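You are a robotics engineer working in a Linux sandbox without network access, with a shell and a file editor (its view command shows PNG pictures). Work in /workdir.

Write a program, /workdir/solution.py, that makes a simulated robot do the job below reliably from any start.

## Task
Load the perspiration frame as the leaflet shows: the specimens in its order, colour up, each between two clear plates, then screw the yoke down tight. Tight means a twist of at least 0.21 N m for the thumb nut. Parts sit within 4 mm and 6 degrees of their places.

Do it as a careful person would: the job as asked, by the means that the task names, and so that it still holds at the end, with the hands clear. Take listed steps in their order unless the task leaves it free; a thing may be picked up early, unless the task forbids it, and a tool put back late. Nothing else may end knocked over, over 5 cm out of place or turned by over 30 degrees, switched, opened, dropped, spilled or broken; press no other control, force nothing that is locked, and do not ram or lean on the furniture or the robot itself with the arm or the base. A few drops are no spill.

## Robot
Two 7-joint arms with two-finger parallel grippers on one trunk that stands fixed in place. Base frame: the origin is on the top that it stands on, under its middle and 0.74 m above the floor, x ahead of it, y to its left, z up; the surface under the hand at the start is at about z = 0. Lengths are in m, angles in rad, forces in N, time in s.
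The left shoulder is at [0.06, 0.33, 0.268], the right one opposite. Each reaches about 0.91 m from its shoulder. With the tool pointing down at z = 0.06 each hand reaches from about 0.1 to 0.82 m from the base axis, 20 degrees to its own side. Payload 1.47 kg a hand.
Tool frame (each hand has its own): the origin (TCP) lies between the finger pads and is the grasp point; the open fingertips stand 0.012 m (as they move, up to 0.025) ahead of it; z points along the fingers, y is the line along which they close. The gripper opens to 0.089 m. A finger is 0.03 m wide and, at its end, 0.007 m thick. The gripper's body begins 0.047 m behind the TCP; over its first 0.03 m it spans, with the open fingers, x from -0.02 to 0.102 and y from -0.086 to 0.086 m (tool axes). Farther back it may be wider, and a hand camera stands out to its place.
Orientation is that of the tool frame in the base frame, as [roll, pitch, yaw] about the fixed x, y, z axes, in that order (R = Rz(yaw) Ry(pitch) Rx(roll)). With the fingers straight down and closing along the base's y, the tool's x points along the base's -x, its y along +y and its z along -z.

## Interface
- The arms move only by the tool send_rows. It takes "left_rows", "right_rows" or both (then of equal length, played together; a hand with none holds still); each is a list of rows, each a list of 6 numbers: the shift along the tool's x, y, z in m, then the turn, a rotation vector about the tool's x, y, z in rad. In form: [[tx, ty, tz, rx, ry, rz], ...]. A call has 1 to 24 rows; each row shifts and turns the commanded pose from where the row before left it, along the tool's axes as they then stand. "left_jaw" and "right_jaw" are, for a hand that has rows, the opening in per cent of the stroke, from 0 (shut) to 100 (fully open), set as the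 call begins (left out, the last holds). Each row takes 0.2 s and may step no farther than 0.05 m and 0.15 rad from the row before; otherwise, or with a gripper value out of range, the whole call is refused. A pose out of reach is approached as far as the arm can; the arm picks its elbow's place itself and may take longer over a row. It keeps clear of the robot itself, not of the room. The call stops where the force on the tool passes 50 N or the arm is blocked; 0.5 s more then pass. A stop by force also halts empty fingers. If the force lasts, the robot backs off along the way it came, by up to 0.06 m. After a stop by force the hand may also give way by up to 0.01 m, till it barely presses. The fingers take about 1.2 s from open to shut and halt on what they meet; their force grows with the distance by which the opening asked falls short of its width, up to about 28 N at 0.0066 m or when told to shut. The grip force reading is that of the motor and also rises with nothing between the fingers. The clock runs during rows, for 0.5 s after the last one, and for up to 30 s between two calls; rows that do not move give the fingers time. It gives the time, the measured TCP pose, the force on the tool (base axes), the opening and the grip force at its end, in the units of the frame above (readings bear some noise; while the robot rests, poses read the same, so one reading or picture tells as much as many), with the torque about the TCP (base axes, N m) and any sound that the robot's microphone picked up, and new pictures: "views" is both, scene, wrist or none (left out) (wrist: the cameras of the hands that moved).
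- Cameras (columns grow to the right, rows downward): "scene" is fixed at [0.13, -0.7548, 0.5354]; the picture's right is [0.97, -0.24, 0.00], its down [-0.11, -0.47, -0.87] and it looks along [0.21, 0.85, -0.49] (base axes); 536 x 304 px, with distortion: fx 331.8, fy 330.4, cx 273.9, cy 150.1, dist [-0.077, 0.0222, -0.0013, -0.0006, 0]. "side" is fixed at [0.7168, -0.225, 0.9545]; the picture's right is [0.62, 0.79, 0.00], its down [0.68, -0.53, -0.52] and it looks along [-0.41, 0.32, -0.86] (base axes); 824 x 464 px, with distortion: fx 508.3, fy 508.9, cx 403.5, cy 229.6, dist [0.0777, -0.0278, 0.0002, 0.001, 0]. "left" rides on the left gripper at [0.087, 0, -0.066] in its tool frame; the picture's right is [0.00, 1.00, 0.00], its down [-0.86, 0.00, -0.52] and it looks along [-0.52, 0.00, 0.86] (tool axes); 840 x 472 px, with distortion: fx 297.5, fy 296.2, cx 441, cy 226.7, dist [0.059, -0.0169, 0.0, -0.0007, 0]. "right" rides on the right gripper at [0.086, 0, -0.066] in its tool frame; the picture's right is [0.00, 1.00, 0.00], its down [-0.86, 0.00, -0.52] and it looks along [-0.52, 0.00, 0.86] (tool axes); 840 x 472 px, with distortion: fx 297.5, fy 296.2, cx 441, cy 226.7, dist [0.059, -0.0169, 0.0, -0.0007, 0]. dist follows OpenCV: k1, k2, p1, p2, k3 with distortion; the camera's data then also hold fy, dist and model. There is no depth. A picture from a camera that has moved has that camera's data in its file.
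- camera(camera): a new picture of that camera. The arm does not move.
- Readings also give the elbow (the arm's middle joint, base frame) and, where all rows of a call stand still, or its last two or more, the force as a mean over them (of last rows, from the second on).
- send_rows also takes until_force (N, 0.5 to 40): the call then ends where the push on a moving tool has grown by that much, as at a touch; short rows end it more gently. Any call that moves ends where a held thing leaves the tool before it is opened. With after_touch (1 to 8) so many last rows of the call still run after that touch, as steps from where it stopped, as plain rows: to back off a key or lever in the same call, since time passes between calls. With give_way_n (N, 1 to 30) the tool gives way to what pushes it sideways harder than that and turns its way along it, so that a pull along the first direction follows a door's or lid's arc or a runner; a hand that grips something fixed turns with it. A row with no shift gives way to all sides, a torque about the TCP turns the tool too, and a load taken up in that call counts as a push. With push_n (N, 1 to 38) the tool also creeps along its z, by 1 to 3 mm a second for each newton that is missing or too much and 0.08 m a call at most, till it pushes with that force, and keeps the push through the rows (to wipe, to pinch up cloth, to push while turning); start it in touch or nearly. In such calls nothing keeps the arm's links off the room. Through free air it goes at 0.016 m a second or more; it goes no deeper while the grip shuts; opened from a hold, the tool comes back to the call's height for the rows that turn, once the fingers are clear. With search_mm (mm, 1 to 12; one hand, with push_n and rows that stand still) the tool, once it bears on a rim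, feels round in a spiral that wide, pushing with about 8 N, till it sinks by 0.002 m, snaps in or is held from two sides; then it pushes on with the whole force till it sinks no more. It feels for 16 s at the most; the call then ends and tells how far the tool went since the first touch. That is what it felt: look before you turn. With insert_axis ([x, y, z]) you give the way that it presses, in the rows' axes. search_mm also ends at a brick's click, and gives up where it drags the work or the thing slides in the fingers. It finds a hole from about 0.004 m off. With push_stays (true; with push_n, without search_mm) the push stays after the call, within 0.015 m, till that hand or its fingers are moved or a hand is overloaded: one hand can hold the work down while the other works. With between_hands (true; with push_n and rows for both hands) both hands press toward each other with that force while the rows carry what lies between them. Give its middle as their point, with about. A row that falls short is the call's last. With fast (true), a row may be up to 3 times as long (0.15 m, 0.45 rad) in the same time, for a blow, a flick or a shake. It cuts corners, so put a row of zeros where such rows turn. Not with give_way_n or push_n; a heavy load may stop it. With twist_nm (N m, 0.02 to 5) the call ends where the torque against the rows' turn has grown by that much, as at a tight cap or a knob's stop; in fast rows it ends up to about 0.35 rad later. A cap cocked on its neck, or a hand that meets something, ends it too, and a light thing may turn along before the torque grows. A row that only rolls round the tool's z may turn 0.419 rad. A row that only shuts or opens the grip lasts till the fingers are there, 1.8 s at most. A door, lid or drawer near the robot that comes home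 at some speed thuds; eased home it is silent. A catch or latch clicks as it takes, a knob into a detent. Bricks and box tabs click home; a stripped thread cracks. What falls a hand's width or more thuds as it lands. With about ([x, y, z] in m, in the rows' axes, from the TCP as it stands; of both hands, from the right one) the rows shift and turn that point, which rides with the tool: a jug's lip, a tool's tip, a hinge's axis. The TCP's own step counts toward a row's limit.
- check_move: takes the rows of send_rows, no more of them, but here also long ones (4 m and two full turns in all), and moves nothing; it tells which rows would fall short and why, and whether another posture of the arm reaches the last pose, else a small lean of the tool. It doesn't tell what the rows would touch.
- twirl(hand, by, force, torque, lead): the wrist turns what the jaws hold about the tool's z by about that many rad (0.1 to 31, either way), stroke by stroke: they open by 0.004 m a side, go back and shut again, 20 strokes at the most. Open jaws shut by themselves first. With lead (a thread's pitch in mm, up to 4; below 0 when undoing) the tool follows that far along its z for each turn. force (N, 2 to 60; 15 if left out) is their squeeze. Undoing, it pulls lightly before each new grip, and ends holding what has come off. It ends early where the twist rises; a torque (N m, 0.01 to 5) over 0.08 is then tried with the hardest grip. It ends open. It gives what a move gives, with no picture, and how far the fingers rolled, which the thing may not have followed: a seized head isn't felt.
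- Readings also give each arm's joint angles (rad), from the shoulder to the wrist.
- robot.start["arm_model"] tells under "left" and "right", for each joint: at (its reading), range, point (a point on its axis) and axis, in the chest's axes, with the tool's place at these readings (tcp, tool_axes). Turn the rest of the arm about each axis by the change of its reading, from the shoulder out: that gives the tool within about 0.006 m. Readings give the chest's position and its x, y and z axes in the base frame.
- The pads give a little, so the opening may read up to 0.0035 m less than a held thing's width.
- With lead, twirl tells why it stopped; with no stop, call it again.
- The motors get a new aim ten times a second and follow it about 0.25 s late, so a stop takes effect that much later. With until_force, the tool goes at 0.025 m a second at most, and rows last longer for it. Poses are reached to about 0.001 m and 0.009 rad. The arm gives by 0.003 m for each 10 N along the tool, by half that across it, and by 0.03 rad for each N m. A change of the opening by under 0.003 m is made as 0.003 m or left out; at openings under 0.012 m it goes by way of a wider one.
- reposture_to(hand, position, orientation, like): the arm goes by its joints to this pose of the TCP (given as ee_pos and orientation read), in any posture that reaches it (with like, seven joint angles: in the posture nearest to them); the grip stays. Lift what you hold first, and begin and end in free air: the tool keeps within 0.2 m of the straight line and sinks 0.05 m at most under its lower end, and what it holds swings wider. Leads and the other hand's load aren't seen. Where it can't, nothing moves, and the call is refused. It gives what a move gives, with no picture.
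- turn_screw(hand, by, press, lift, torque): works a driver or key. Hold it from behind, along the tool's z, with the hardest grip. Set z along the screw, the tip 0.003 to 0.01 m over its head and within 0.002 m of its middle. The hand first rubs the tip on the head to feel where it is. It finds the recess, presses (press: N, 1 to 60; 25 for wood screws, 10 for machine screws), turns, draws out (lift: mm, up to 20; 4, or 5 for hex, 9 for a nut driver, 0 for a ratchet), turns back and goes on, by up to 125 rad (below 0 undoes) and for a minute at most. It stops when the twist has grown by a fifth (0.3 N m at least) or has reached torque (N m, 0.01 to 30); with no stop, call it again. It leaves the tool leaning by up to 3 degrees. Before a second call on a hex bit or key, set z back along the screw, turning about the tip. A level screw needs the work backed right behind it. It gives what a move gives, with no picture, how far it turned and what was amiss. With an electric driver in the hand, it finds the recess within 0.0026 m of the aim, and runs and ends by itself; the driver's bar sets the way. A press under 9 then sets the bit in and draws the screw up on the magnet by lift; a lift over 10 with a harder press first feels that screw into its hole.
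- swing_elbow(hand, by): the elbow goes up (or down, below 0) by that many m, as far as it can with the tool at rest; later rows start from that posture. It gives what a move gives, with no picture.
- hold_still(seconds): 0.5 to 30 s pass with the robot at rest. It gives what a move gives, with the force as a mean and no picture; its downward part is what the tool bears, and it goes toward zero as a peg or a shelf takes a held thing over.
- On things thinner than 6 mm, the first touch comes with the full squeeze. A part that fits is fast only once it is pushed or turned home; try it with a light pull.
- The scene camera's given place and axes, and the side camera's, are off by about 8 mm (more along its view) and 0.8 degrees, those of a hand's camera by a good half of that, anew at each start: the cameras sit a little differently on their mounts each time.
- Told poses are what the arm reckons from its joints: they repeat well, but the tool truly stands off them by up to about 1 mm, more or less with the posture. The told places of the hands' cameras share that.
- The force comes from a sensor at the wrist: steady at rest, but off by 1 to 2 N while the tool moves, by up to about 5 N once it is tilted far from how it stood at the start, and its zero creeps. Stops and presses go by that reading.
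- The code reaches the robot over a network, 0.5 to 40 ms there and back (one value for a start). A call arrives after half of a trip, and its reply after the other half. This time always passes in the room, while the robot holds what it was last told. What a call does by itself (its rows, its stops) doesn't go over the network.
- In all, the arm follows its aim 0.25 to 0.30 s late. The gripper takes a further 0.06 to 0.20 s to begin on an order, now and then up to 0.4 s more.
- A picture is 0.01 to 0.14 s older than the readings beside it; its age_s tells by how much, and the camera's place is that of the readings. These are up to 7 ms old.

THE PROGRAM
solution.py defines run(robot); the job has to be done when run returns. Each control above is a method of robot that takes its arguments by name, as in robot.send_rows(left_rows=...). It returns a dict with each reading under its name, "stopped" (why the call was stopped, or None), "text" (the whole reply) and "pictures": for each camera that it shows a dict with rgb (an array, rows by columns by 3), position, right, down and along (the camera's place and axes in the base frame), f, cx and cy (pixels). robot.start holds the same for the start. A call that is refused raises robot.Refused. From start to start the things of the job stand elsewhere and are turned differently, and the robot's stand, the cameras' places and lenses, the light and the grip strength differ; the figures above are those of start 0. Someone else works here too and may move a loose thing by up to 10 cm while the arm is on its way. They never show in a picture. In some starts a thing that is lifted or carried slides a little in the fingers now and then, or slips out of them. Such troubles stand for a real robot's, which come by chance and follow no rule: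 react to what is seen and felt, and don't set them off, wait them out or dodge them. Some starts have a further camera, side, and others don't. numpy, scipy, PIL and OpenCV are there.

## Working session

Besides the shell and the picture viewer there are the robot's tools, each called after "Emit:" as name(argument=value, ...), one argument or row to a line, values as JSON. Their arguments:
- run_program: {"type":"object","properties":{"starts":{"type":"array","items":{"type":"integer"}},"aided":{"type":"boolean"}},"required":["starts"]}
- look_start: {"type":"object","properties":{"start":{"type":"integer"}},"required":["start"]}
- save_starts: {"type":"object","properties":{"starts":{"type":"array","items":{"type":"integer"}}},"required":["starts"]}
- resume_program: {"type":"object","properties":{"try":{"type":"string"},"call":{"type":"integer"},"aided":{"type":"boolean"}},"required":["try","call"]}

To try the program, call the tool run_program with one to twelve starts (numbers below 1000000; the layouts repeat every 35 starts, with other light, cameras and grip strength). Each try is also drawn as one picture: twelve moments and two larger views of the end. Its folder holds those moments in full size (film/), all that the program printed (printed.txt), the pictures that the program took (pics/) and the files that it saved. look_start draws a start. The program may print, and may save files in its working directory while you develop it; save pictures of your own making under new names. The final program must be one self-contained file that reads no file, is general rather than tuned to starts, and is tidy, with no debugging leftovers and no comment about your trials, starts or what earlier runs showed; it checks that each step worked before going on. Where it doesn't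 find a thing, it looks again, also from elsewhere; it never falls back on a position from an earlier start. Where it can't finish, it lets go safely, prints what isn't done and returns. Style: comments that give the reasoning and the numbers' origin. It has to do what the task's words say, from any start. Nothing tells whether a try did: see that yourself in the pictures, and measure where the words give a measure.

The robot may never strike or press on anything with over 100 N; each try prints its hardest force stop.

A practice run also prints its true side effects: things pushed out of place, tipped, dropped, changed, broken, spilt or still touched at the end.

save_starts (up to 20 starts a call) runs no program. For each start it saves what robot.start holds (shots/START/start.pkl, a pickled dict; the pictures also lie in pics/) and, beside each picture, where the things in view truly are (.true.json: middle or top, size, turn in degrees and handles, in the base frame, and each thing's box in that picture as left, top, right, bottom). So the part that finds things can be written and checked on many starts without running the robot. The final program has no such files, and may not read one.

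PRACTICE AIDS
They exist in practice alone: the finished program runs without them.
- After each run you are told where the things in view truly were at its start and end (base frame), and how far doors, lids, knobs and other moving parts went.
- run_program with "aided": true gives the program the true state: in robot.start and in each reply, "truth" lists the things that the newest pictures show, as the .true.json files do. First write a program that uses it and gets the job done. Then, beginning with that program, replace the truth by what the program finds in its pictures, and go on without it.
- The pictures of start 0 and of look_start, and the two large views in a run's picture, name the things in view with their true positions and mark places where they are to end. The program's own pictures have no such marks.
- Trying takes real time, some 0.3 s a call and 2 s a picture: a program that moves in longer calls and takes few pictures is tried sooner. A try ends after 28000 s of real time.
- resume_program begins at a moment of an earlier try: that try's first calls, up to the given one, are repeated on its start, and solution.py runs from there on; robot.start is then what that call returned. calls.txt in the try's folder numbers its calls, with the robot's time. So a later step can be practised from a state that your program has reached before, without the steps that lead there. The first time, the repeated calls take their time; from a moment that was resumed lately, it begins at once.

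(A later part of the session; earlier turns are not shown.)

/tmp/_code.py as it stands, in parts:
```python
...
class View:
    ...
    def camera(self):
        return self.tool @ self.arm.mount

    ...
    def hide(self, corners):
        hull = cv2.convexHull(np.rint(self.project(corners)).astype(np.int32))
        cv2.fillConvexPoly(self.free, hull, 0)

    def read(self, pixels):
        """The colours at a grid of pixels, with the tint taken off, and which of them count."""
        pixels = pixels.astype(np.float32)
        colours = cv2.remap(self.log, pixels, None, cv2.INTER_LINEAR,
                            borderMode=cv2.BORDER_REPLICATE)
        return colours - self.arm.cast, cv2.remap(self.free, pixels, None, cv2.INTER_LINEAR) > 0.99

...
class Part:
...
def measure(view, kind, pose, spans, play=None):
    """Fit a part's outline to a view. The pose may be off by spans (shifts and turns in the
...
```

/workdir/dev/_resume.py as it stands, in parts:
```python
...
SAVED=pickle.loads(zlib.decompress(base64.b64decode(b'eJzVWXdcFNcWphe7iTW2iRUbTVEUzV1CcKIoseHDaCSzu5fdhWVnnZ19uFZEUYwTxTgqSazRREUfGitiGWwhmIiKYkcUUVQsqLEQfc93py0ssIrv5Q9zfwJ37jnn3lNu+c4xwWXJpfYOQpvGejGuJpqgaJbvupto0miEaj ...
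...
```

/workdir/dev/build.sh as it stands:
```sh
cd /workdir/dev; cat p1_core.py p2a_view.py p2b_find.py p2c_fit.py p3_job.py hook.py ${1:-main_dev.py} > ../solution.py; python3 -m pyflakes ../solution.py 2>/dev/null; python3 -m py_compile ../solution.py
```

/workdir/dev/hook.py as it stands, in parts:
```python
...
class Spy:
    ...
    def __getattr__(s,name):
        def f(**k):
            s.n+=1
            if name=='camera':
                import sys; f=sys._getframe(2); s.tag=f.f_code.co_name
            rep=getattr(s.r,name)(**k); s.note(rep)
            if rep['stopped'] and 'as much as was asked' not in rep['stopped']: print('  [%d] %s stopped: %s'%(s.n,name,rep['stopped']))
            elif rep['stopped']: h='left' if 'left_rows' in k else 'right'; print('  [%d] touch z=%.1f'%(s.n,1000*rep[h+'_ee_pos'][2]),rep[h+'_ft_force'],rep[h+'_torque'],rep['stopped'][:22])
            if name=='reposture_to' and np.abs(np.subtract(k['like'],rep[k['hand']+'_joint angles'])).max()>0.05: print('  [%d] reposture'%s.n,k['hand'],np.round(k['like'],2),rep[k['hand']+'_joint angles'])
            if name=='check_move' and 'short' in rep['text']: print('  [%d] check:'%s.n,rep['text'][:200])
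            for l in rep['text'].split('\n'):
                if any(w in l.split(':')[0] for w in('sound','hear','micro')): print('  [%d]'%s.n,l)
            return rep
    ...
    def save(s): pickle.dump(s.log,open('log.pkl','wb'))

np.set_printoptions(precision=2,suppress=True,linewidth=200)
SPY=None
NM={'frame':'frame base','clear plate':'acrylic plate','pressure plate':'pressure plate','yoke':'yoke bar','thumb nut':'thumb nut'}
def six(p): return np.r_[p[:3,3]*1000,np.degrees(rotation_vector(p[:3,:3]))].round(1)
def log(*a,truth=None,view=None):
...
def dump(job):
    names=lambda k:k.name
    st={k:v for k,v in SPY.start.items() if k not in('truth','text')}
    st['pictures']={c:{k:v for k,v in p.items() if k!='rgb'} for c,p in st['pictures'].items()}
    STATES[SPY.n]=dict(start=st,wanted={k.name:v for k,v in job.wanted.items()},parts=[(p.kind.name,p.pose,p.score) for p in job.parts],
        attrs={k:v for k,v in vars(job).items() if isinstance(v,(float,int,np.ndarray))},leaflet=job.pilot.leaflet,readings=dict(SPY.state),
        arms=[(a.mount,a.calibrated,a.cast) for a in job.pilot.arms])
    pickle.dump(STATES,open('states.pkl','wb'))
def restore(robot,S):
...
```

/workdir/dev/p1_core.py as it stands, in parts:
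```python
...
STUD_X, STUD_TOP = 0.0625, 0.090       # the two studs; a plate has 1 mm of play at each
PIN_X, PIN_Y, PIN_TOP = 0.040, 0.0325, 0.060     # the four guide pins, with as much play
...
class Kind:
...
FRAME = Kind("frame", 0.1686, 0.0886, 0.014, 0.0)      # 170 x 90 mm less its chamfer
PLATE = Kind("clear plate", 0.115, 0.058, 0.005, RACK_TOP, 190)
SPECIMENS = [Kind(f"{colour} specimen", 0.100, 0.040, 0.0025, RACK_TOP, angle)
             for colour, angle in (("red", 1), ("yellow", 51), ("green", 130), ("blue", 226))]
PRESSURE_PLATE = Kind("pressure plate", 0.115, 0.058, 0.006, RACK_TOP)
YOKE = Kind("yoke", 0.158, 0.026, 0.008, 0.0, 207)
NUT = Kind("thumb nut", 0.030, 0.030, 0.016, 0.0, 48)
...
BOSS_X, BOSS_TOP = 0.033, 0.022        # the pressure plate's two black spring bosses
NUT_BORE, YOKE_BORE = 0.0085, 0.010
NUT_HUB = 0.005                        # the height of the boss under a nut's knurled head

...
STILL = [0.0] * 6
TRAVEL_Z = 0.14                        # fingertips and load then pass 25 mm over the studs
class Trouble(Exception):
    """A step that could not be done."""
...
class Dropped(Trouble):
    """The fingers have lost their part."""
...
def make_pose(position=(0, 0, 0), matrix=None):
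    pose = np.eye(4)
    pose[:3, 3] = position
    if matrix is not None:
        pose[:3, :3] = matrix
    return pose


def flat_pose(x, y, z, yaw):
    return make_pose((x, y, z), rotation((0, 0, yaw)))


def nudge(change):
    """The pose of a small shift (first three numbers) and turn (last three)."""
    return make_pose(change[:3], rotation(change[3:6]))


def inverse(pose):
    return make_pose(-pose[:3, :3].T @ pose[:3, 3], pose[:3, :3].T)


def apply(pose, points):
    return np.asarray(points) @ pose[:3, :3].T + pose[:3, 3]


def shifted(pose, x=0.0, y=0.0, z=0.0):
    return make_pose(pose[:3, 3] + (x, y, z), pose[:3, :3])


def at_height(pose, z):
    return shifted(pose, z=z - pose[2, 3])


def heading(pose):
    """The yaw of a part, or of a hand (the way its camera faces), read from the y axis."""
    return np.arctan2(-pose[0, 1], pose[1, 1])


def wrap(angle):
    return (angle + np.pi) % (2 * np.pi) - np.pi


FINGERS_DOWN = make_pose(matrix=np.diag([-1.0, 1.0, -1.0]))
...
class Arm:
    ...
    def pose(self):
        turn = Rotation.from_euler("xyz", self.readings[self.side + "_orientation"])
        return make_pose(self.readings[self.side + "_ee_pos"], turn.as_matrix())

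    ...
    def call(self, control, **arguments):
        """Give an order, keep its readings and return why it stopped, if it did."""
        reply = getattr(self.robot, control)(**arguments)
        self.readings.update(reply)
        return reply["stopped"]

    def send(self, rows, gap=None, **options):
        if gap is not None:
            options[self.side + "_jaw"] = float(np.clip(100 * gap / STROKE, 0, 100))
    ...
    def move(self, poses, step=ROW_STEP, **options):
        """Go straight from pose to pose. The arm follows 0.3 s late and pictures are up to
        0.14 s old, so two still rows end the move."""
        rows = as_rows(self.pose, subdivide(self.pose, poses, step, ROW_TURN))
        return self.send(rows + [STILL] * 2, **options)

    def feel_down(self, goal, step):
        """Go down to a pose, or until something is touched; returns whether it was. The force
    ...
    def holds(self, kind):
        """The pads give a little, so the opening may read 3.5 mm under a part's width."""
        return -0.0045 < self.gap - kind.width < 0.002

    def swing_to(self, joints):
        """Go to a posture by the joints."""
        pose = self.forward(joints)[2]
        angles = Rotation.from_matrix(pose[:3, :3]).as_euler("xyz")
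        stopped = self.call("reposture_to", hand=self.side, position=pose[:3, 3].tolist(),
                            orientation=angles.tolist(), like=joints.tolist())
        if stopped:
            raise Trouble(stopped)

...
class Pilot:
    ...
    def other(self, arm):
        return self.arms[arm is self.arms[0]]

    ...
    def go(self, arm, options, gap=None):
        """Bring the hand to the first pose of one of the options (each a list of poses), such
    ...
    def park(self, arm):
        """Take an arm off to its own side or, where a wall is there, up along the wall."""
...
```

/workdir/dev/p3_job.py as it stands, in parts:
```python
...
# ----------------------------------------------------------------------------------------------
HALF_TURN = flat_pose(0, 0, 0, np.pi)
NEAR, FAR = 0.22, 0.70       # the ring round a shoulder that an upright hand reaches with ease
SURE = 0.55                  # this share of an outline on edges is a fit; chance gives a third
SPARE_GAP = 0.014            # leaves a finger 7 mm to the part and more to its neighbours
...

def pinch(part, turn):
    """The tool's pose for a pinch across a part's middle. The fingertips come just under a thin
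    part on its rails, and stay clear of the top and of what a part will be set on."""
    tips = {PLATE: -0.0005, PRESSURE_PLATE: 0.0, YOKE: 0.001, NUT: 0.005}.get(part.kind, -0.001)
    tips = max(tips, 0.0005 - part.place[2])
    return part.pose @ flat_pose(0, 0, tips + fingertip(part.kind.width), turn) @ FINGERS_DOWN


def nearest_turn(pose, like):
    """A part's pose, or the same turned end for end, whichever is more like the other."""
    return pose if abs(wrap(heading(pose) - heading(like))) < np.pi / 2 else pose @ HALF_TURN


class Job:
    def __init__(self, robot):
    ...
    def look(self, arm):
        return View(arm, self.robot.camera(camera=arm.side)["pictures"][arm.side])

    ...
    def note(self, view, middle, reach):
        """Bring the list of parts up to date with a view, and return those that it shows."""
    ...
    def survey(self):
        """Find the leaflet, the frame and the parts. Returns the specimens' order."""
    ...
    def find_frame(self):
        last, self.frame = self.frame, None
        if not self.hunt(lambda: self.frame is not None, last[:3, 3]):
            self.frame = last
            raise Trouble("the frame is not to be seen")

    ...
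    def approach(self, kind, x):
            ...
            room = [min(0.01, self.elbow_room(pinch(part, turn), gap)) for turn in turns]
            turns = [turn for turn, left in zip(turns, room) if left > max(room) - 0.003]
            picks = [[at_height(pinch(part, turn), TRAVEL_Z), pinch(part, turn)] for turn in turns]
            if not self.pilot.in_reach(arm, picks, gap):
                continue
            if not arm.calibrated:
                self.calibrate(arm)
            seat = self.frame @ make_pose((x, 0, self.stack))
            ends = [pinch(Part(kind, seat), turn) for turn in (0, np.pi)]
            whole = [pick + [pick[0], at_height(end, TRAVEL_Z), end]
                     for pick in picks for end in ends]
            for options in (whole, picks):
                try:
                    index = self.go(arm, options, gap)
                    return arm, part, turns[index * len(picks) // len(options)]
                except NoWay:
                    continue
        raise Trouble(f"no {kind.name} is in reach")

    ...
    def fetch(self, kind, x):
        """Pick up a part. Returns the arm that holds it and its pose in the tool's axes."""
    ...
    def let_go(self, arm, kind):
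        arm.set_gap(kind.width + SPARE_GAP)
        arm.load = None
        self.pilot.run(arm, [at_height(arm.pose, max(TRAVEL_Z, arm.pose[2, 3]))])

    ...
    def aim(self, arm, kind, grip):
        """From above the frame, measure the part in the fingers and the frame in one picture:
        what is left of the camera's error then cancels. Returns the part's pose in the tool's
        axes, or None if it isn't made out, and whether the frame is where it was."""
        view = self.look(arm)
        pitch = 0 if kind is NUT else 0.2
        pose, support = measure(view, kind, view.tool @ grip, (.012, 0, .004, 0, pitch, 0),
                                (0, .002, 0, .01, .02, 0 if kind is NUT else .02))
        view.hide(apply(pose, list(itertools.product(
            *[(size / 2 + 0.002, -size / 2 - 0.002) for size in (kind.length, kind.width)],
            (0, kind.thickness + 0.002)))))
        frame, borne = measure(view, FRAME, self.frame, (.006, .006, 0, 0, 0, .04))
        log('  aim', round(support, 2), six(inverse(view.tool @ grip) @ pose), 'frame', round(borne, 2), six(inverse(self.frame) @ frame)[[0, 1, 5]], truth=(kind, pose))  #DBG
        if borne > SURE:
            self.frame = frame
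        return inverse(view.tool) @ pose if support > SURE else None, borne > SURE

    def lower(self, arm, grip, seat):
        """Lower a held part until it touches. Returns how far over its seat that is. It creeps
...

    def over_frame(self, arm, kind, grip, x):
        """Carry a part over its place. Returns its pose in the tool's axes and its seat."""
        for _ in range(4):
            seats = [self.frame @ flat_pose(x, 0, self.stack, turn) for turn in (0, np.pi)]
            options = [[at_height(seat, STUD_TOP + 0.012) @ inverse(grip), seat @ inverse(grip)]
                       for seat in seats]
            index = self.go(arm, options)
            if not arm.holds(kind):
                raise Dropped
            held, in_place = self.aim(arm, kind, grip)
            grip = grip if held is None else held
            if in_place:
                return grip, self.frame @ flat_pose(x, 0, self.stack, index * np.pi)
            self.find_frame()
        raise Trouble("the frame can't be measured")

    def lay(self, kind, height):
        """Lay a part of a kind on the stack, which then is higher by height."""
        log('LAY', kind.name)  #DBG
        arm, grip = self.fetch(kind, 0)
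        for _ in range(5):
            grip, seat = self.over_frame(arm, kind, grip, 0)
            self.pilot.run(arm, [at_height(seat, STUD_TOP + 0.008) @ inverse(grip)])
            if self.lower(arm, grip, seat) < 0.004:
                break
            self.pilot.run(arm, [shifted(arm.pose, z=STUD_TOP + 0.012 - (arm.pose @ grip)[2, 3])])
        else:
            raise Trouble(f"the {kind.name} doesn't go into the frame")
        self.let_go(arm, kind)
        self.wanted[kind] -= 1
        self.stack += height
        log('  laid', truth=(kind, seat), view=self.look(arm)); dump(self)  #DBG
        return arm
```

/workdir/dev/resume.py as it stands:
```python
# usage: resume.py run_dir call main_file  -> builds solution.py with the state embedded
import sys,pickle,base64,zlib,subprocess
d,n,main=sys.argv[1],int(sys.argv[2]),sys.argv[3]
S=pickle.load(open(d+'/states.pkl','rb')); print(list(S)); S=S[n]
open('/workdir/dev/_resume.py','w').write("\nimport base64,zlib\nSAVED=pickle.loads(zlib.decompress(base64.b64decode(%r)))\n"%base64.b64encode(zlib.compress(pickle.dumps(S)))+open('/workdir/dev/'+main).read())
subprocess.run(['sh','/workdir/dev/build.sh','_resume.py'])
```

```bash
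cd /workdir
cat > dev/r5.py <<'E'

def nuts():
    for t in SPY.truth:
        if t['name'] in('thumb nut','frame base') and t['centre'][2]>0.03: print('    ',t['name'],t['centre'],t['yaw'],t['tilt'],t['foot_top_z'])
def run(robot):
    robot,job=restore(robot,SAVED); L,R=job.pilot.arms; arm=L
    try:
        x=STUD_X; arm.load=NUT; grip=make_pose((0.0009,0,.0296),FINGERS_DOWN[:3,:3])
        held,ok=job.aim(arm,NUT,grip); grip=held
        seat=job.frame@flat_pose(x,0,STUD_TOP,0); tool=seat@inverse(grip)
        def pull():
            z=arm.pose[2,3]; s=arm.move([shifted(arm.pose,z=0.004)],step=0.001,until_force=3); log('pull',bool(s),1000*(arm.pose[2,3]-z),arm.force)
        for d in((0.001,0),(0,0.0015),(-0.002,0),(0,-0.003),(0.0035,0)):
            t=shifted(tool,*d); job.pilot.run(arm,[shifted(arm.pose,z=0.006),shifted(t,z=0.005)])
            arm.feel_down(shifted(t,z=-0.008),0.0012); log('low',d,six(inverse(seat)@arm.pose@grip),arm.force)
            if np.hypot(*d)>0.0019:
                r=robot.send_rows(**{arm.side+'_rows':[STILL]*3},push_n=6,search_mm=4); arm.readings.update(r); print(r['t'],r['text'].split('chest axes')[1][60:]); log('search',six(inverse(seat)@arm.pose@grip),arm.force)
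            pull()
        job.look(arm); nuts()
        arm.feel_down(shifted(arm.pose,z=-0.008),0.0012)
        arm.move([arm.pose@nudge((0,0,0.0005,0,0,1.2))]);log('turned',six(inverse(seat)@arm.pose@grip),arm.force); pull(); job.look(arm); nuts()
    finally: robot.save()
E
python3 dev/resume.py runs/014_start0 107 r5.py; sed -n 331,336p runs/016_start0/calls.txt
```

```text
[27, 60, 83, 107]
331 540.1 s send_rows
332 540.3 s check_move
333 542.8 s send_rows
334 542.8 s camera
335 544.1 s send_rows
336 544.1 s camera
```

Emit:
resume_program(
  try="016_start0",
  call=333,
  aided=true,
)

```text
start 0: the program ran to its end; ended at 607 s after 33 calls; force stops 0; side effects: pf nut1 is still touched; picture: runs/018_start0/film.png
truly, at the start (base frame, m): frame base middle [0.297, 0.099, 0.045], turned -125.0 degrees; acrylic plate middle [0.26, 0.269, 0.015], turned 20.0 degrees; webbing specimen middle [0.263, -0.204, 0.013], turned -1.0 degrees; acrylic plate middle [0.228, 0.354, 0.015], turned 20.0 degrees; webbing specimen middle [0.266, -0.058, 0.013], turned -1.0 degrees; acrylic plate middle [0.197, 0.438, 0.015], turned 20.0 degrees; webbing specimen middle [0.262, -0.277, 0.013], turned -1.0 degrees; acrylic plate middle [0.459, 0.398, 0.015], turned 13.0 degrees; webbing specimen middle [0.265, -0.131, 0.013], turned -1.0 degrees; acrylic plate middle [0.438, 0.485, 0.015], turned 13.0 degrees; pressure plate middle [0.479, 0.31, 0.023], turned 13.0 degrees; yoke bar middle [0.449, -0.105, 0.004], turned -62.0 degrees; thumb nut middle [0.404, -0.258, 0.008], turned 9.0 degrees; thumb nut middle [0.443, 0.128, 0.008], turned -60.0 degrees; plate rest middle [0.459, 0.398, 0.006], turned -77.0 degrees; plate rest middle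 [0.264, -0.168, 0.006], turned -91.0 degrees
truly, at the end (base frame, m): frame base middle [0.295, 0.101, 0.045], turned -123.0 degrees; acrylic plate middle [0.296, 0.101, 0.016], turned 57.0 degrees; webbing specimen middle [0.296, 0.101, 0.02], turned 57.0 degrees; acrylic plate middle [0.296, 0.102, 0.024], turned 57.0 degrees; webbing specimen middle [0.295, 0.1, 0.027], turned 57.0 degrees; acrylic plate middle [0.295, 0.101, 0.046], turned -123.0 degrees; acrylic plate middle [0.295, 0.101, 0.031], turned -123.0 degrees; acrylic plate middle [0.295, 0.101, 0.038], turned -123.0 degrees; pressure plate middle [0.295, 0.1, 0.059], turned 57.0 degrees; yoke bar middle [0.296, 0.101, 0.074], turned -123.0 degrees; thumb nut middle [0.404, -0.258, 0.008], turned 9.0 degrees; thumb nut middle [0.342, 0.15, 0.096], turned -119.0 degrees; plate rest middle [0.228, 0.354, 0.006], turned -70.0 degrees; plate rest middle [0.459, 0.398, 0.006], turned -77.0 degrees; leaflet middle [0.66, 0.014, 0.133], turned -91.0 degrees; plate rest middle [0.264, -0.168, 0.006], turned -91.0 degrees
[14] touch z=120.9 [2.1, 0.5, 0.9] [-0.13, -0.12, 0.01] stopped in row 3 (left
[14] low (-0.002, 0) [-1.3  1.9  0.4  0.1 -0.4 -0.1] [2.1 0.5 0.9]
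  [15] send_rows stopped: stopped in row 3 (left hand): it sank and bears again, or is held from two sides; the commanded pose is now the measured one
569.8 d in row 3 (left hand): it sank and bears again, or is held from two sides; the commanded pose is now the measured one
[15] search [-0.4  1.1 -3.2  0.6 -0.4  0.2] [1.5 0.6 1.2]
  [16] touch z=117.3 [0.5, 0.8, 0.8] [-0.15, -0.02, 0.01] stopped in row 3 (left
[16] pull True 0.0 [0.5 0.8 0.8]
  [18] touch z=121.3 [-0.2, 1.3, 1.2] [-0.18, -0.02, 0.01] stopped in row 7 (left
  [19] touch z=121.3 [-0.2, 1.3, 1.4] [-0.13, -0.04, 0.01] stopped in row 3 (left
[19] low (0, -0.003) [-2.1 -1.   0.8  0.1 -0.   0.2] [-0.2  1.3  1.4]
  [20] send_rows stopped: stopped in row 3 (left hand): it sank and bears again, or is held from two sides; the commanded pose is now the measured one
583.5 d in row 3 (left hand): it sank and bears again, or is held from two sides; the commanded pose is now the measured one
[20] search [ 0.   3.7 -3.4  0.4 -0.1  0.4] [-0.2  1.   1.1]
  [21] touch z=117.1 [-0.5, 1.0, 0.5] [-0.14, -0.07, 0.01] stopped in row 3 (left
[21] pull True 0.0 [-0.5  1.   0.5]
  [23] touch z=121.7 [-0.5, 0.8, 0.7] [-0.1, -0.07, 0.02] stopped in row 7 (left
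  [24] touch z=121.1 [-0.5, 1.1, 1.2] [-0.13, -0.03, 0.02] stopped in row 3 (left
  [25] touch z=121.3 [-0.3, 0.9, 0.9] [-0.13, -0.01, 0.02] stopped in row 4 (left
[25] low (0.0035, 0) [ 2.  -3.1  0.8 -0.  -0.2 -0. ] [-0.3  0.9  0.9]
  [26] send_rows stopped: stopped in row 3 (left hand): it sank and bears again, or is held from two sides; the commanded pose is now the measured one
597.4 d in row 3 (left hand): it sank and bears again, or is held from two sides; the commanded pose is now the measured one
[26] search [ 3.8 -6.9 -4.5  0.1 -0.1 -0.1] [0.5 0.6 1.3]
[27] pull False 4.299999999999998 [-0.3  0.9 -0.2]
     frame base [0.295, 0.101, 0.045] -123.0 0 [0.0, 0.09]
     thumb nut [0.341, 0.149, 0.097] -51.0 0 [0.089, 0.105]
  [29] touch z=116.2 [-0.4, 0.6, 1.0] [-0.1, -0.07, 0.02] stopped in row 7 (left
  [30] touch z=116.2 [-0.6, 0.8, 1.3] [-0.09, -0.05, 0.02] stopped in row 4 (left
[31] turned [  4.7  -6.1  -4.4   0.3   0.3 -69.1] [-0.8  0.6  4.1]
[32] pull False 3.0000000000000027 [0.1 0.8 0. ]
     frame base [0.295, 0.101, 0.045] -123.0 0 [0.0, 0.09]
     thumb nut [0.342, 0.15, 0.096] -119.0 1 [0.088, 0.104]
```

```bash
cd /workdir; head -16 runs/018_start0/printed.txt | cut -c1-200
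```

```text
[1]   aim 1.0 [-0.2 -0.  -0.9  0.   0.1 -0. ] frame 0.62 [-0.3  0.4  0.1] | true [0.2 0. ] foot -0.5 yaw 74.8 tilt 0
  [3] touch z=120.7 [-0.8, 0.5, 0.4] [-0.14, -0.05, 0.02] stopped in row 7 (left
  [4] touch z=119.8 [-0.7, 0.7, 0.3] [-0.12, 0.01, 0.02] stopped in row 3 (left
  [5] touch z=119.8 [-0.9, 0.7, 0.6] [-0.11, -0.02, 0.02] stopped in row 3 (left
[5] low (0.001, 0) [ 0.6 -0.4 -0.7 -0.1 -0.3  0.1] [-0.9  0.7  0.6]
[6] pull False 3.699999999999995 [0.2 0.9 0. ]
  [8] touch z=121.6 [-0.5, 0.8, 0.8] [-0.1, -0.05, 0.01] stopped in row 7 (left
  [9] touch z=119.8 [0.2, 0.1, 1.1] [-0.14, -0.02, 0.02] stopped in row 7 (left
  [10] touch z=120.4 [-0.5, -2.1, 1.3] [-0.19, 0.02, 0.01] stopped in row 4 (left
[10] low (0, 0.0015) [ 0.9  0.7 -0.1 -0.1  0.3 -0.1] [-0.5 -2.1  1.3]
[11] pull False 3.1000000000000054 [ 0.1  0.9 -0.3]
  [13] touch z=119.9 [1.1, 1.4, 0.9] [-0.18, 0.0, 0.02] stopped in row 9 (left
  [14] touch z=120.9 [2.1, 0.5, 0.9] [-0.13, -0.12, 0.01] stopped in row 3 (left
[14] low (-0.002, 0) [-1.3  1.9  0.4  0.1 -0.4 -0.1] [2.1 0.5 0.9]
  [15] send_rows stopped: stopped in row 3 (left hand): it sank and bears again, or is held from two sides; the commanded pose is now the measured one
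569.8 d in row 3 (left hand): it sank and bears again, or is held from two sides; the commanded pose is now the measured one
```

```bash
cd /workdir; cat > dev/r5.py <<'E'

def nuts():
    for t in SPY.truth:
        if t['name'] in('thumb nut','frame base') and t['centre'][2]>0.03: print('    ',t['name'],t['centre'],t['yaw'],t['tilt'],t['foot_top_z'])
def run(robot):
    robot,job=restore(robot,SAVED); L,R=job.pilot.arms; arm=L
    try:
        x=STUD_X; arm.load=NUT; grip=make_pose((0.0009,0,.0296),FINGERS_DOWN[:3,:3])
        for mode,d in(('a',(0.0012,0)),('b',(0,0.0012)),('b',(-0.002,0)),('a',(0,-0.002)),('s',(0.002,0))):
            job.pilot.run(arm,[job.frame@flat_pose(x,0,STUD_TOP+0.02,0)@inverse(grip)])
            held,ok=job.aim(arm,NUT,grip); grip=held; nuts()
            seat=job.frame@flat_pose(x,0,STUD_TOP,0); tool=seat@inverse(grip)
            t=shifted(tool,*d); job.pilot.run(arm,[shifted(t,z=0.005)])
            arm.move([shifted(t,z=-0.008)],step=0.0012,until_force=3.5); log('low',mode,d,six(inverse(seat)@arm.pose@grip),arm.force)
            if mode=='a': arm.move([shifted(arm.pose,z=-0.008)],step=0.001,until_force=10)
            if mode=='b': print(arm.send([STILL]*10,push_n=8,give_way_n=1.5))
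            if mode=='s': print(arm.send([STILL]*3,push_n=6,search_mm=2.5))
            log('after',six(inverse(seat)@arm.pose@grip),arm.force)
            z=arm.pose[2,3]; s=arm.move([shifted(arm.pose,z=0.004)],step=0.001,until_force=3); log('pull',bool(s),1000*(arm.pose[2,3]-z),arm.force)
            if s:
                for k in range(4): arm.move([shifted(arm.pose,z=0.0015)],step=0.001); log('  up',1000*(arm.pose[2,3]-z),arm.force)
    finally: robot.save()
E
python3 dev/resume.py runs/014_start0 107 r5.py
```

```text
[27, 60, 83, 107]
```

Emit:
resume_program(
  try="016_start0",
  call=333,
  aided=true,
)

```text
start 0: the program ran to its end; ended at 603 s after 42 calls; force stops 0; side effects: pf nut1 is still touched; picture: runs/019_start0/film.png
truly, at the start (base frame, m): frame base middle [0.297, 0.099, 0.045], turned -125.0 degrees; acrylic plate middle [0.26, 0.269, 0.015], turned 20.0 degrees; webbing specimen middle [0.263, -0.204, 0.013], turned -1.0 degrees; acrylic plate middle [0.228, 0.354, 0.015], turned 20.0 degrees; webbing specimen middle [0.266, -0.058, 0.013], turned -1.0 degrees; acrylic plate middle [0.197, 0.438, 0.015], turned 20.0 degrees; webbing specimen middle [0.262, -0.277, 0.013], turned -1.0 degrees; acrylic plate middle [0.459, 0.398, 0.015], turned 13.0 degrees; webbing specimen middle [0.265, -0.131, 0.013], turned -1.0 degrees; acrylic plate middle [0.438, 0.485, 0.015], turned 13.0 degrees; pressure plate middle [0.479, 0.31, 0.023], turned 13.0 degrees; yoke bar middle [0.449, -0.105, 0.004], turned -62.0 degrees; thumb nut middle [0.404, -0.258, 0.008], turned 9.0 degrees; thumb nut middle [0.443, 0.128, 0.008], turned -60.0 degrees; plate rest middle [0.459, 0.398, 0.006], turned -77.0 degrees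; plate rest middle [0.264, -0.168, 0.006], turned -91.0 degrees
truly, at the end (base frame, m): frame base middle [0.297, 0.1, 0.045], turned -124.0 degrees; acrylic plate middle [0.298, 0.1, 0.016], turned 56.0 degrees; webbing specimen middle [0.297, 0.1, 0.02], turned 56.0 degrees; acrylic plate middle [0.297, 0.101, 0.024], turned 56.0 degrees; webbing specimen middle [0.296, 0.099, 0.027], turned 56.0 degrees; acrylic plate middle [0.296, 0.1, 0.046], turned -124.0 degrees; acrylic plate middle [0.296, 0.1, 0.031], turned -125.0 degrees; acrylic plate middle [0.297, 0.1, 0.038], turned -124.0 degrees; pressure plate middle [0.296, 0.1, 0.059], turned 56.0 degrees; yoke bar middle [0.297, 0.1, 0.074], turned -124.0 degrees; thumb nut middle [0.404, -0.258, 0.008], turned 9.0 degrees; thumb nut middle [0.332, 0.151, 0.1], turned -50.0 degrees; plate rest middle [0.228, 0.354, 0.006], turned -70.0 degrees; plate rest middle [0.459, 0.398, 0.006], turned -77.0 degrees; plate rest middle [0.264, -0.168, 0.006], turned -91.0 degrees; leaflet middle [0.66, 0.014, 0.133], turned -91.0 degrees
l True 0.0 [ 2.8 -0.1  0.1]
[13]   up 1.699999999999993 [ 2.6  0.1 -0.4]
[14]   up 2.799999999999997 [0.8 0.1 0.5]
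[15]   up 4.199999999999996 [-0.1  0.6  0.1]
[16]   up 5.8 [0.  0.7 0. ]
[18]   aim 1.0 [-0.2  0.  -0.   0.  -0.   0. ] frame 0.62 [0.4 0.4 0.5] | true [ 0.3 -0.4] foot -0.9 yaw 74.5 tilt 0
     frame base [0.297, 0.099, 0.045] -125.0 0 [0.0, 0.09]
     thumb nut [0.334, 0.15, 0.117] -51.0 0 [0.109, 0.125]
  [20] touch z=118.2 [0.7, 1.5, 0.8] [-0.1, -0.05, 0.02] stopped in row 8 (left
[20] low b (-0.002, 0) [-1.1  0.8 -0.5 -0.2 -0.3  0. ] [0.7 1.5 0.8]
None
[21] after [-0.2  0.8 -3.3 -0.2 -0.3 -0. ] [-0.1  2.6  7.4]
  [22] touch z=115.4 [0.6, 0.6, 1.1] [-0.11, -0.04, 0.02] stopped in row 2 (left
[22] pull True 0.0 [0.6 0.6 1.1]
[23]   up 0.0 [ 4.  -0.4 -2.5]
[24]   up 2.9 [-0.2  0.8 -0.1]
[25]   up 4.400000000000001 [-0.2  0.9  0. ]
[26]   up 5.900000000000002 [-0.3  1.  -0.1]
[28]   aim 1.0 [ 0.2 -0.  -0.   0.   0.  -0. ] frame 0.62 [0.  0.6 0.3] | true [-0.1 -0.1] foot -1.0 yaw 75.0 tilt 0
     frame base [0.297, 0.1, 0.045] -125.0 0 [0.0, 0.09]
     thumb nut [0.333, 0.15, 0.118] -50.0 0 [0.109, 0.126]
  [30] touch z=118.8 [-0.5, 1.9, 0.8] [-0.14, -0.03, 0.01] stopped in row 7 (left
[30] low a (0, -0.002) [-1.1 -1.1  0.1  0.1  0.   0.2] [-0.5  1.9  0.8]
  [31] touch z=118.4 [-0.8, 2.0, 1.5] [-0.15, 0.0, 0.01] stopped in row 6 (left
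[31] after [-0.6 -0.9 -0.3  0.1  0.1  0.2] [-0.8  2.   1.5]
[32] pull False 4.400000000000001 [-0.4  1.2 -0.3]
[34]   aim 1.0 [-0.1  0.   0.   0.   0.  -0. ] frame 0.62 [-0.1  0.1 -0. ] | true [-0.2 -0.1] foot -1.2 yaw 74.5 tilt 0
     frame base [0.297, 0.1, 0.045] -125.0 0 [0.0, 0.09]
     thumb nut [0.332, 0.151, 0.116] -50.0 0 [0.108, 0.125]
  [36] touch z=118.8 [-0.6, 0.7, 1.4] [-0.12, -0.01, 0.01] stopped in row 7 (left
[36] low s (0.002, 0) [ 1.1 -1.7  0.1  0.1  0.2  0. ] [-0.6  0.7  1.4]
  [37] send_rows stopped: stopped in row 3 (left hand): it sank and bears again, or is held from two sides; the commanded pose is now the measured one
stopped in row 3 (left hand): it sank and bears again, or is held from two sides; the commanded pose is now the measured one
[37] after [ 0.3  0.3 -3.1  0.3 -0.2  0.1] [-0.2  1.   1.3]
  [38] touch z=115.6 [0.0, 1.1, 0.7] [-0.17, 0.0, 0.03] stopped in row 3 (left
[38] pull True 0.0 [0.  1.1 0.7]
[39]   up 1.4000000000000123 [-0.2  1.   0. ]
[40]   up 2.800000000000011 [-0.2  0.8  0.3]
[41]   up 4.300000000000012 [-0.3  0.7  0. ]
[42]   up 5.700000000000011 [-0.4  1.1 -0.2]
```

```bash
cd /workdir; cut -c1-150 runs/019_start0/printed.txt | head -42
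```

```text
[2]   aim 1.0 [-0.  -0.   1.   0.   0.2 -0. ] frame 0.62 [-0.4  0.4  0.1] | true [-0. -0.] foot -1.0 yaw 75.3 tilt 0
     frame base [0.297, 0.099, 0.045] -125.0 0 [0.0, 0.09]
     thumb nut [0.334, 0.15, 0.118] -50.0 0 [0.11, 0.126]
  [4] touch z=117.9 [-0.5, 0.9, 0.8] [-0.13, -0.02, 0.02] stopped in row 7 (left
[4] low a (0.0012, 0) [ 0.4 -0.8 -0.7 -0.1 -0.2  0.2] [-0.5  0.9  0.8]
  [5] touch z=117.0 [-1.5, 0.9, 0.2] [-0.11, -0.03, 0.01] stopped in row 6 (left
[5] after [ 0.2 -0.5 -1.6  0.1 -0.2  0.2] [-1.5  0.9  0.2]
[6] pull False 4.899999999999988 [0.  0.9 0. ]
[8]   aim 1.0 [-0.   0.  -0.   0.1  0.1 -0. ] frame 0.62 [-0.1 -0.2 -0. ] | true [ 0.8 -0.2] foot -0.8 yaw 74.6 tilt 1
     frame base [0.297, 0.099, 0.045] -125.0 0 [0.0, 0.09]
     thumb nut [0.334, 0.15, 0.117] -51.0 1 [0.109, 0.125]
  [10] touch z=115.5 [-0.9, -0.4, 0.7] [-0.1, 0.04, 0.0] stopped in row 9 (left
[10] low b (0, 0.0012) [ 0.3  0.7 -3.1 -0.2  0.  -0.1] [-0.9 -0.4  0.7]
None
[11] after [ 0.4  0.7 -3.1 -0.2 -0.1  0. ] [0.  2.3 8.2]
  [12] touch z=115.5 [2.8, -0.1, 0.1] [-0.14, -0.01, 0.03] stopped in row 2 (left
[12] pull True 0.0 [ 2.8 -0.1  0.1]
[13]   up 1.699999999999993 [ 2.6  0.1 -0.4]
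[14]   up 2.799999999999997 [0.8 0.1 0.5]
[15]   up 4.199999999999996 [-0.1  0.6  0.1]
[16]   up 5.8 [0.  0.7 0. ]
[18]   aim 1.0 [-0.2  0.  -0.   0.  -0.   0. ] frame 0.62 [0.4 0.4 0.5] | true [ 0.3 -0.4] foot -0.9 yaw 74.5 tilt 0
     frame base [0.297, 0.099, 0.045] -125.0 0 [0.0, 0.09]
     thumb nut [0.334, 0.15, 0.117] -51.0 0 [0.109, 0.125]
  [20] touch z=118.2 [0.7, 1.5, 0.8] [-0.1, -0.05, 0.02] stopped in row 8 (left
[20] low b (-0.002, 0) [-1.1  0.8 -0.5 -0.2 -0.3  0. ] [0.7 1.5 0.8]
None
[21] after [-0.2  0.8 -3.3 -0.2 -0.3 -0. ] [-0.1  2.6  7.4]
  [22] touch z=115.4 [0.6, 0.6, 1.1] [-0.11, -0.04, 0.02] stopped in row 2 (left
[22] pull True 0.0 [0.6 0.6 1.1]
[23]   up 0.0 [ 4.  -0.4 -2.5]
[24]   up 2.9 [-0.2  0.8 -0.1]
[25]   up 4.400000000000001 [-0.2  0.9  0. ]
[26]   up 5.900000000000002 [-0.3  1.  -0.1]
[28]   aim 1.0 [ 0.2 -0.  -0.   0.   0.  -0. ] frame 0.62 [0.  0.6 0.3] | true [-0.1 -0.1] foot -1.0 yaw 75.0 tilt 0
     frame base [0.297, 0.1, 0.045] -125.0 0 [0.0, 0.09]
     thumb nut [0.333, 0.15, 0.118] -50.0 0 [0.109, 0.126]
  [30] touch z=118.8 [-0.5, 1.9, 0.8] [-0.14, -0.03, 0.01] stopped in row 7 (left
[30] low a (0, -0.002) [-1.1 -1.1  0.1  0.1  0.   0.2] [-0.5  1.9  0.8]
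  [31] touch z=118.4 [-0.8, 2.0, 1.5] [-0.15, 0.0, 0.01] stopped in row 6 (left
[31] after [-0.6 -0.9 -0.3  0.1  0.1  0.2] [-0.8  2.   1.5]
[32] pull False 4.400000000000001 [-0.4  1.2 -0.3]
```

```bash
cd /workdir
python3 - <<'E'
p='/workdir/dev/p1_core.py'; s=open(p).read()
s=s.replace("""        self.readings.update(reply)
        return reply["stopped"]
""","""        self.readings.update(reply)
        if self.load and "left the tool" in (reply["stopped"] or ""):
            raise Dropped(f"the {self.load.name} has slipped out of the fingers")
        return reply["stopped"]
""")
s=s.replace("""Kind(f"{colour} specimen", 0.100, 0.040, 0.0025,""","""Kind(f"{colour} specimen", 0.100, 0.040, 0.0024,""")
s=s.replace("""NUT_HUB = 0.005 ""","""PITCH, LEAD_IN = 0.00125, 0.004        # M8; a nut sinks that far before its thread bears
NUT_HUB = 0.005 """)
open(p,'w').write(s)

p='/workdir/dev/p3_job.py'; s=open(p).read()
s=s.replace('''def nearest_turn(pose, like):
    """A part's pose, or the same turned end for end, whichever is more like the other."""
    return pose if abs(wrap(heading(pose) - heading(like))) < np.pi / 2 else pose @ HALF_TURN


''','''def corners(length, width, low, high):
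    return np.array(list(itertools.product((length / 2, -length / 2), (width / 2, -width / 2),
                                           (low, high))))


''')
s=s.replace("HALF_TURN = flat_pose(0, 0, 0, np.pi)\n","")
s=s.replace('''        view.hide(apply(pose, list(itertools.product(
            *[(size / 2 + 0.002, -size / 2 - 0.002) for size in (kind.length, kind.width)],
            (0, kind.thickness + 0.002)))))
        frame, borne = measure(view, FRAME, self.frame, (.006, .006, 0, 0, 0, .04))
        log('  aim', round(support, 2), six(inverse(view.tool @ grip) @ pose), 'frame', round(borne, 2), six(inverse(self.frame) @ frame)[[0, 1, 5]], truth=(kind, pose))  #DBG
        if borne > SURE:
            self.frame = frame
        return inverse(view.tool) @ pose if support > SURE else None, borne > SURE
''','''        log('  aim', round(support, 2), six(inverse(view.tool @ grip) @ pose), truth=(kind, pose))  #DBG
        view.hide(apply(pose, corners(kind.length + 0.004, kind.width + 0.004, 0,
                                      kind.thickness + 0.002)))
        return inverse(view.tool) @ pose if support > SURE else None, self.check_frame(view)

    def check_frame(self, view):
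        """Measure the frame anew. Returns whether it is still about where it was."""
        top = min(self.stack, PIN_TOP - 0.005)
        view.hide(apply(self.frame, corners(PLATE.length + 0.002, PLATE.width + 0.002, top, top)))
        if not self.wanted[YOKE]:
            view.hide(apply(self.frame, corners(YOKE.length, YOKE.width + 0.002,
                                                self.stack - YOKE.thickness, self.stack)))
        frame, support = measure(view, FRAME, self.frame, (.006, .006, 0, 0, 0, .04))
        log('  frame', round(support, 2), six(inverse(self.frame) @ frame)[[0, 1, 5]], truth=(FRAME, frame))  #DBG
        if support > SURE:
            self.frame = frame
        return support > SURE
''')
s=s[:s.index("    def over_frame(")]+'''    def over_frame(self, arm, kind, grip, x):
        """Carry a part over its place. Returns its pose in the tool's axes and its seat."""
        for _ in range(4):
            if kind is NUT:     # with the camera over the frame, and room to turn the wrist
                seats = [flat_pose(x, 0, STUD_TOP, turn) for turn in nut_turns(x)]
                plans = [(seat, stroke) for stroke in (STROKE_TURNS, []) for seat in seats]
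            else:
                plans = [(flat_pose(x, 0, self.stack, turn), []) for turn in (0, np.pi)]
            hover = STUD_TOP + (0.02 if kind is NUT else 0.012)
            options = [[self.frame @ pose @ inverse(grip)
                        for pose in [at_height(seat, hover), seat] + [seat @ t for t in stroke]]
                       for seat, stroke in plans]
            seat = plans[self.go(arm, options)][0]
            if not arm.holds(kind):
                raise Dropped(f"the {kind.name} is no longer in the fingers")
            held, in_place = self.aim(arm, kind, grip)
            grip = grip if held is None else held
            if in_place:
                return grip, self.frame @ seat
            self.find_frame()
        raise Trouble("the frame can't be measured")

    def seat(self, arm, kind, grip):
        """Set a held part on the stack, and let go."""
        for _ in range(5):
            grip, seat = self.over_frame(arm, kind, grip, 0)
            self.pilot.run(arm, [at_height(seat, STUD_TOP + 0.008) @ inverse(grip)])
            if self.lower(arm, grip, seat) < 0.004:
                self.let_go(arm, kind)
                log('  laid', truth=(kind, seat), view=self.look(arm))  #DBG
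                return
            self.pilot.run(arm, [shifted(arm.pose, z=STUD_TOP + 0.012 - (arm.pose @ grip)[2, 3])])
        raise Trouble(f"the {kind.name} doesn't go into the frame")

    def lay(self, kind, x=0.0):
        """Fetch a part and put it in its place: on the stack, or a nut on the stud at x."""
        log('LAY', kind.name)  #DBG
        for _ in range(4):
            arm, grip = self.fetch(kind, x)
            try:
                if kind is NUT:
                    self.start_nut(arm, grip, x)
                else:
                    self.seat(arm, kind, grip)
                    self.stack += BOSS_TOP if kind is PRESSURE_PLATE else kind.thickness
                self.wanted[kind] -= 1
                dump(self)  #DBG
                return arm
            except Dropped:
                place = arm.pose[:3, 3]
                self.let_go(arm, kind)
                log('  DROPPED', six(arm.pose), truth=(kind, flat_pose(*place[:2], 0, heading(arm.pose))), view=self.look(arm)); dump(self)  #DBG
                if np.linalg.norm((place - self.frame[:3, 3])[:2]) < 0.1: raise  #DBG
                self.note(self.look(arm), place, 0.22)
        raise Trouble(f"the {kind.name} keeps slipping out of the fingers")

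    # ---- the nuts

    def start_nut(self, arm, grip, x):
        """Set a held nut on its stud. Its bore has a chamfer, which centres it from 1.5 mm off
        if the hand presses and gives way; from farther off it has to be felt for."""
        for _ in range(4):
            grip, seat = self.over_frame(arm, NUT, grip, x)
            tool = seat @ inverse(grip)
            self.pilot.run(arm, [shifted(tool, z=0.005)])
            if arm.feel_down(shifted(tool, z=-LEAD_IN - 0.003), 0.0012):
                for way in ({"give_way_n": 1.5, "push_n": 8}, {"search_mm": 3, "push_n": 6}):
                    arm.send([STILL] * 10, **way)
                    off = arm.pose[:3, 3] - tool[:3, 3]
                    log('  nut', list(way)[0], off * 1000, truth=(NUT, arm.pose @ grip))  #DBG
                    if abs(off[2] + LEAD_IN) < 0.6 * LEAD_IN and np.hypot(*off[:2]) < 0.005:
                        arm.load = None
                        arm.twirl(2.0, SNUG)
                        return
            self.pilot.run(arm, [shifted(arm.pose, z=0.02)])
        raise Trouble("the nut doesn't go onto its stud")

    def grip_nut(self, arm, x):
        """Bring the open fingers round the nut on a stud. Returns its height over the yoke."""
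        gap = NUT.width + SPARE_GAP
        for _ in range(3):
            nuts = [flat_pose(x, 0, self.stack + 0.004, turn) for turn in nut_turns(x)]
            plans = [(nut, stroke) for stroke in (STROKE_TURNS, []) for nut in nuts]
            tool = lambda pose, turn=0: pinch(Part(NUT, self.frame @ pose), turn)
            options = [[shifted(tool(nut), z=0.025), tool(nut)] + [tool(nut @ t) for t in stroke]
                       for nut, stroke in plans]
            nut = plans[self.go(arm, options, gap)][0]
            view = self.look(arm)
            pose, support = measure(view, NUT, self.frame @ nut, (.002, .002, .008, 0, 0, 0))
            if not self.check_frame(view):
                self.find_frame()
                continue
            # The size of the nut tells its height less well than the line of sight does,
            # which is known to meet the stud's axis.
            eye, top = view.camera[:3, 3], apply(pose, (0, 0, NUT.thickness))
            sight = (top - eye) / np.linalg.norm((top - eye)[:2])
            miss = apply(self.frame, (x, 0, 0))[:2] - top[:2]
            top = top + sight * (miss @ sight[:2])
            height = top[2] - NUT.thickness
            log('  on stud', round(support, 2), 'h %.1f' % (1000 * (height - self.stack)), miss * 1000, truth=(NUT, shifted(make_pose(top), z=-NUT.thickness)))  #DBG
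            if support > SURE:
                seated = make_pose((*top[:2], height), (self.frame @ nut)[:3, :3])
                self.pilot.run(arm, [shifted(pinch(Part(NUT, seated), 0), z=0.015)])
                if not arm.feel_down(pinch(Part(NUT, seated), 0), 0.004):
                    return height - self.stack
        raise Trouble("a nut isn't found on its stud")

    def screw(self, arm, x, torque):
        """Turn the nut on a stud until it bears on the yoke with a twist."""
        for _ in range(8):
            height = self.grip_nut(arm, x)
            bears = arm.twirl(np.clip(2 * np.pi * height / PITCH + 3, 3, 14), torque)
            log('  twirl', torque, bears, arm.readings['fingers rolled'], arm.readings['strokes'], arm.joints)  #DBG
            self.pilot.run(arm, [shifted(arm.pose, z=0.025)], gap=NUT.width + SPARE_GAP)
            if bears:
                return
        raise Trouble("a nut doesn't come to bear on the yoke")

    def work(self):
        order = self.survey()
        for specimen in order:
            self.lay(PLATE)
            self.lay(specimen)
        for kind in (PLATE, PRESSURE_PLATE, YOKE):
            self.lay(kind)
        self.nuts()

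    def nuts(self):
        for x in (STUD_X, -STUD_X):
            arm = self.lay(NUT, x)
            self.screw(arm, x, SNUG)
        for x, torque in ((-STUD_X, TIGHT / 2), (STUD_X, TIGHT), (-STUD_X, TIGHT), (STUD_X, TIGHT)):
            self.screw(arm, x, torque)
        log('  end', view=self.look(arm)); dump(self)  #DBG
        self.pilot.park(arm)
'''
s=s.replace('''

def pinch(part, turn):''','''SNUG, TIGHT = 0.05, 0.32     # N m: a nut that just bears, and half as much again as is asked
STROKE_TURNS = [flat_pose(0, 0, 0, -turn) for turn in (1.3, 2.6)]     # one stroke of the wrist


def nut_turns(x):
    """Headings for the hand at a stud, first those that put the camera over the frame."""
    return [turn + np.pi * (x < 0) for turn in (0, 0.5, -0.5, 1.0, -1.0, 1.5, -1.5)]


def pinch(part, turn):''',1)
s=s.replace("""            ends = [pinch(Part(kind, seat), turn) for turn in (0, np.pi)]
            whole = [pick + [pick[0], at_height(end, TRAVEL_Z), end]
                     for pick in picks for end in ends]
""","""            ends = [pinch(Part(kind, seat), turn) for turn in (0, np.pi)]
            whole = [pick + [pick[0], at_height(end, TRAVEL_Z), end]
                     for pick in picks for end in ends]
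""")
open(p,'w').write(s)
p='/workdir/dev/p1_core.py'; s=open(p).read()
s=s.replace('''    def swing_to(self''','''    def twirl(self, angle, torque):
        """Screw on what is between the fingers. Returns whether the twist rose to torque."""
        stopped = self.call("twirl", hand=self.side, by=float(angle), lead=1000 * PITCH,
                            torque=torque)
        return "torque asked" in (stopped or "")

    def swing_to(self''')
open(p,'w').write(s)
E
cat > dev/r6.py <<'E'

def run(robot):
    robot,job=restore(robot,SAVED); L,R=job.pilot.arms
    try: job.nuts()
    finally: robot.save()
E
cat > dev/main_dev.py <<'E'

def run(robot):
    robot=Spy(robot); job=Job(robot); t=time.time()
    try: job.work(); print('DONE')
    except Trouble as e: print('TROUBLE',e); dump(job)
    finally:
        robot.save(); print('real',round(time.time()-t))
E
python3 - <<'E'
p='/workdir/dev/hook.py'; s=open(p).read()
s=s.replace("""            elif rep['stopped']: h=""","""            elif rep['stopped'] and VERBOSE: h=""").replace("SPY=None\n","SPY=None; VERBOSE=False\n")
s=s.replace("""print('  [%d] %s stopped: %s'%(s.n,name,rep['stopped']))""","""print('  [%d] %s stopped: %s'%(s.n,name,rep['stopped'].split(';')[0]))""")
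s=s.replace("""rep['text'][:200])""","""rep['text'].split('(row')[-1][:75])""")
open(p,'w').write(s)
E
python3 dev/resume.py runs/014_start0 107 r6.py
```

```text
[27, 60, 83, 107]
```

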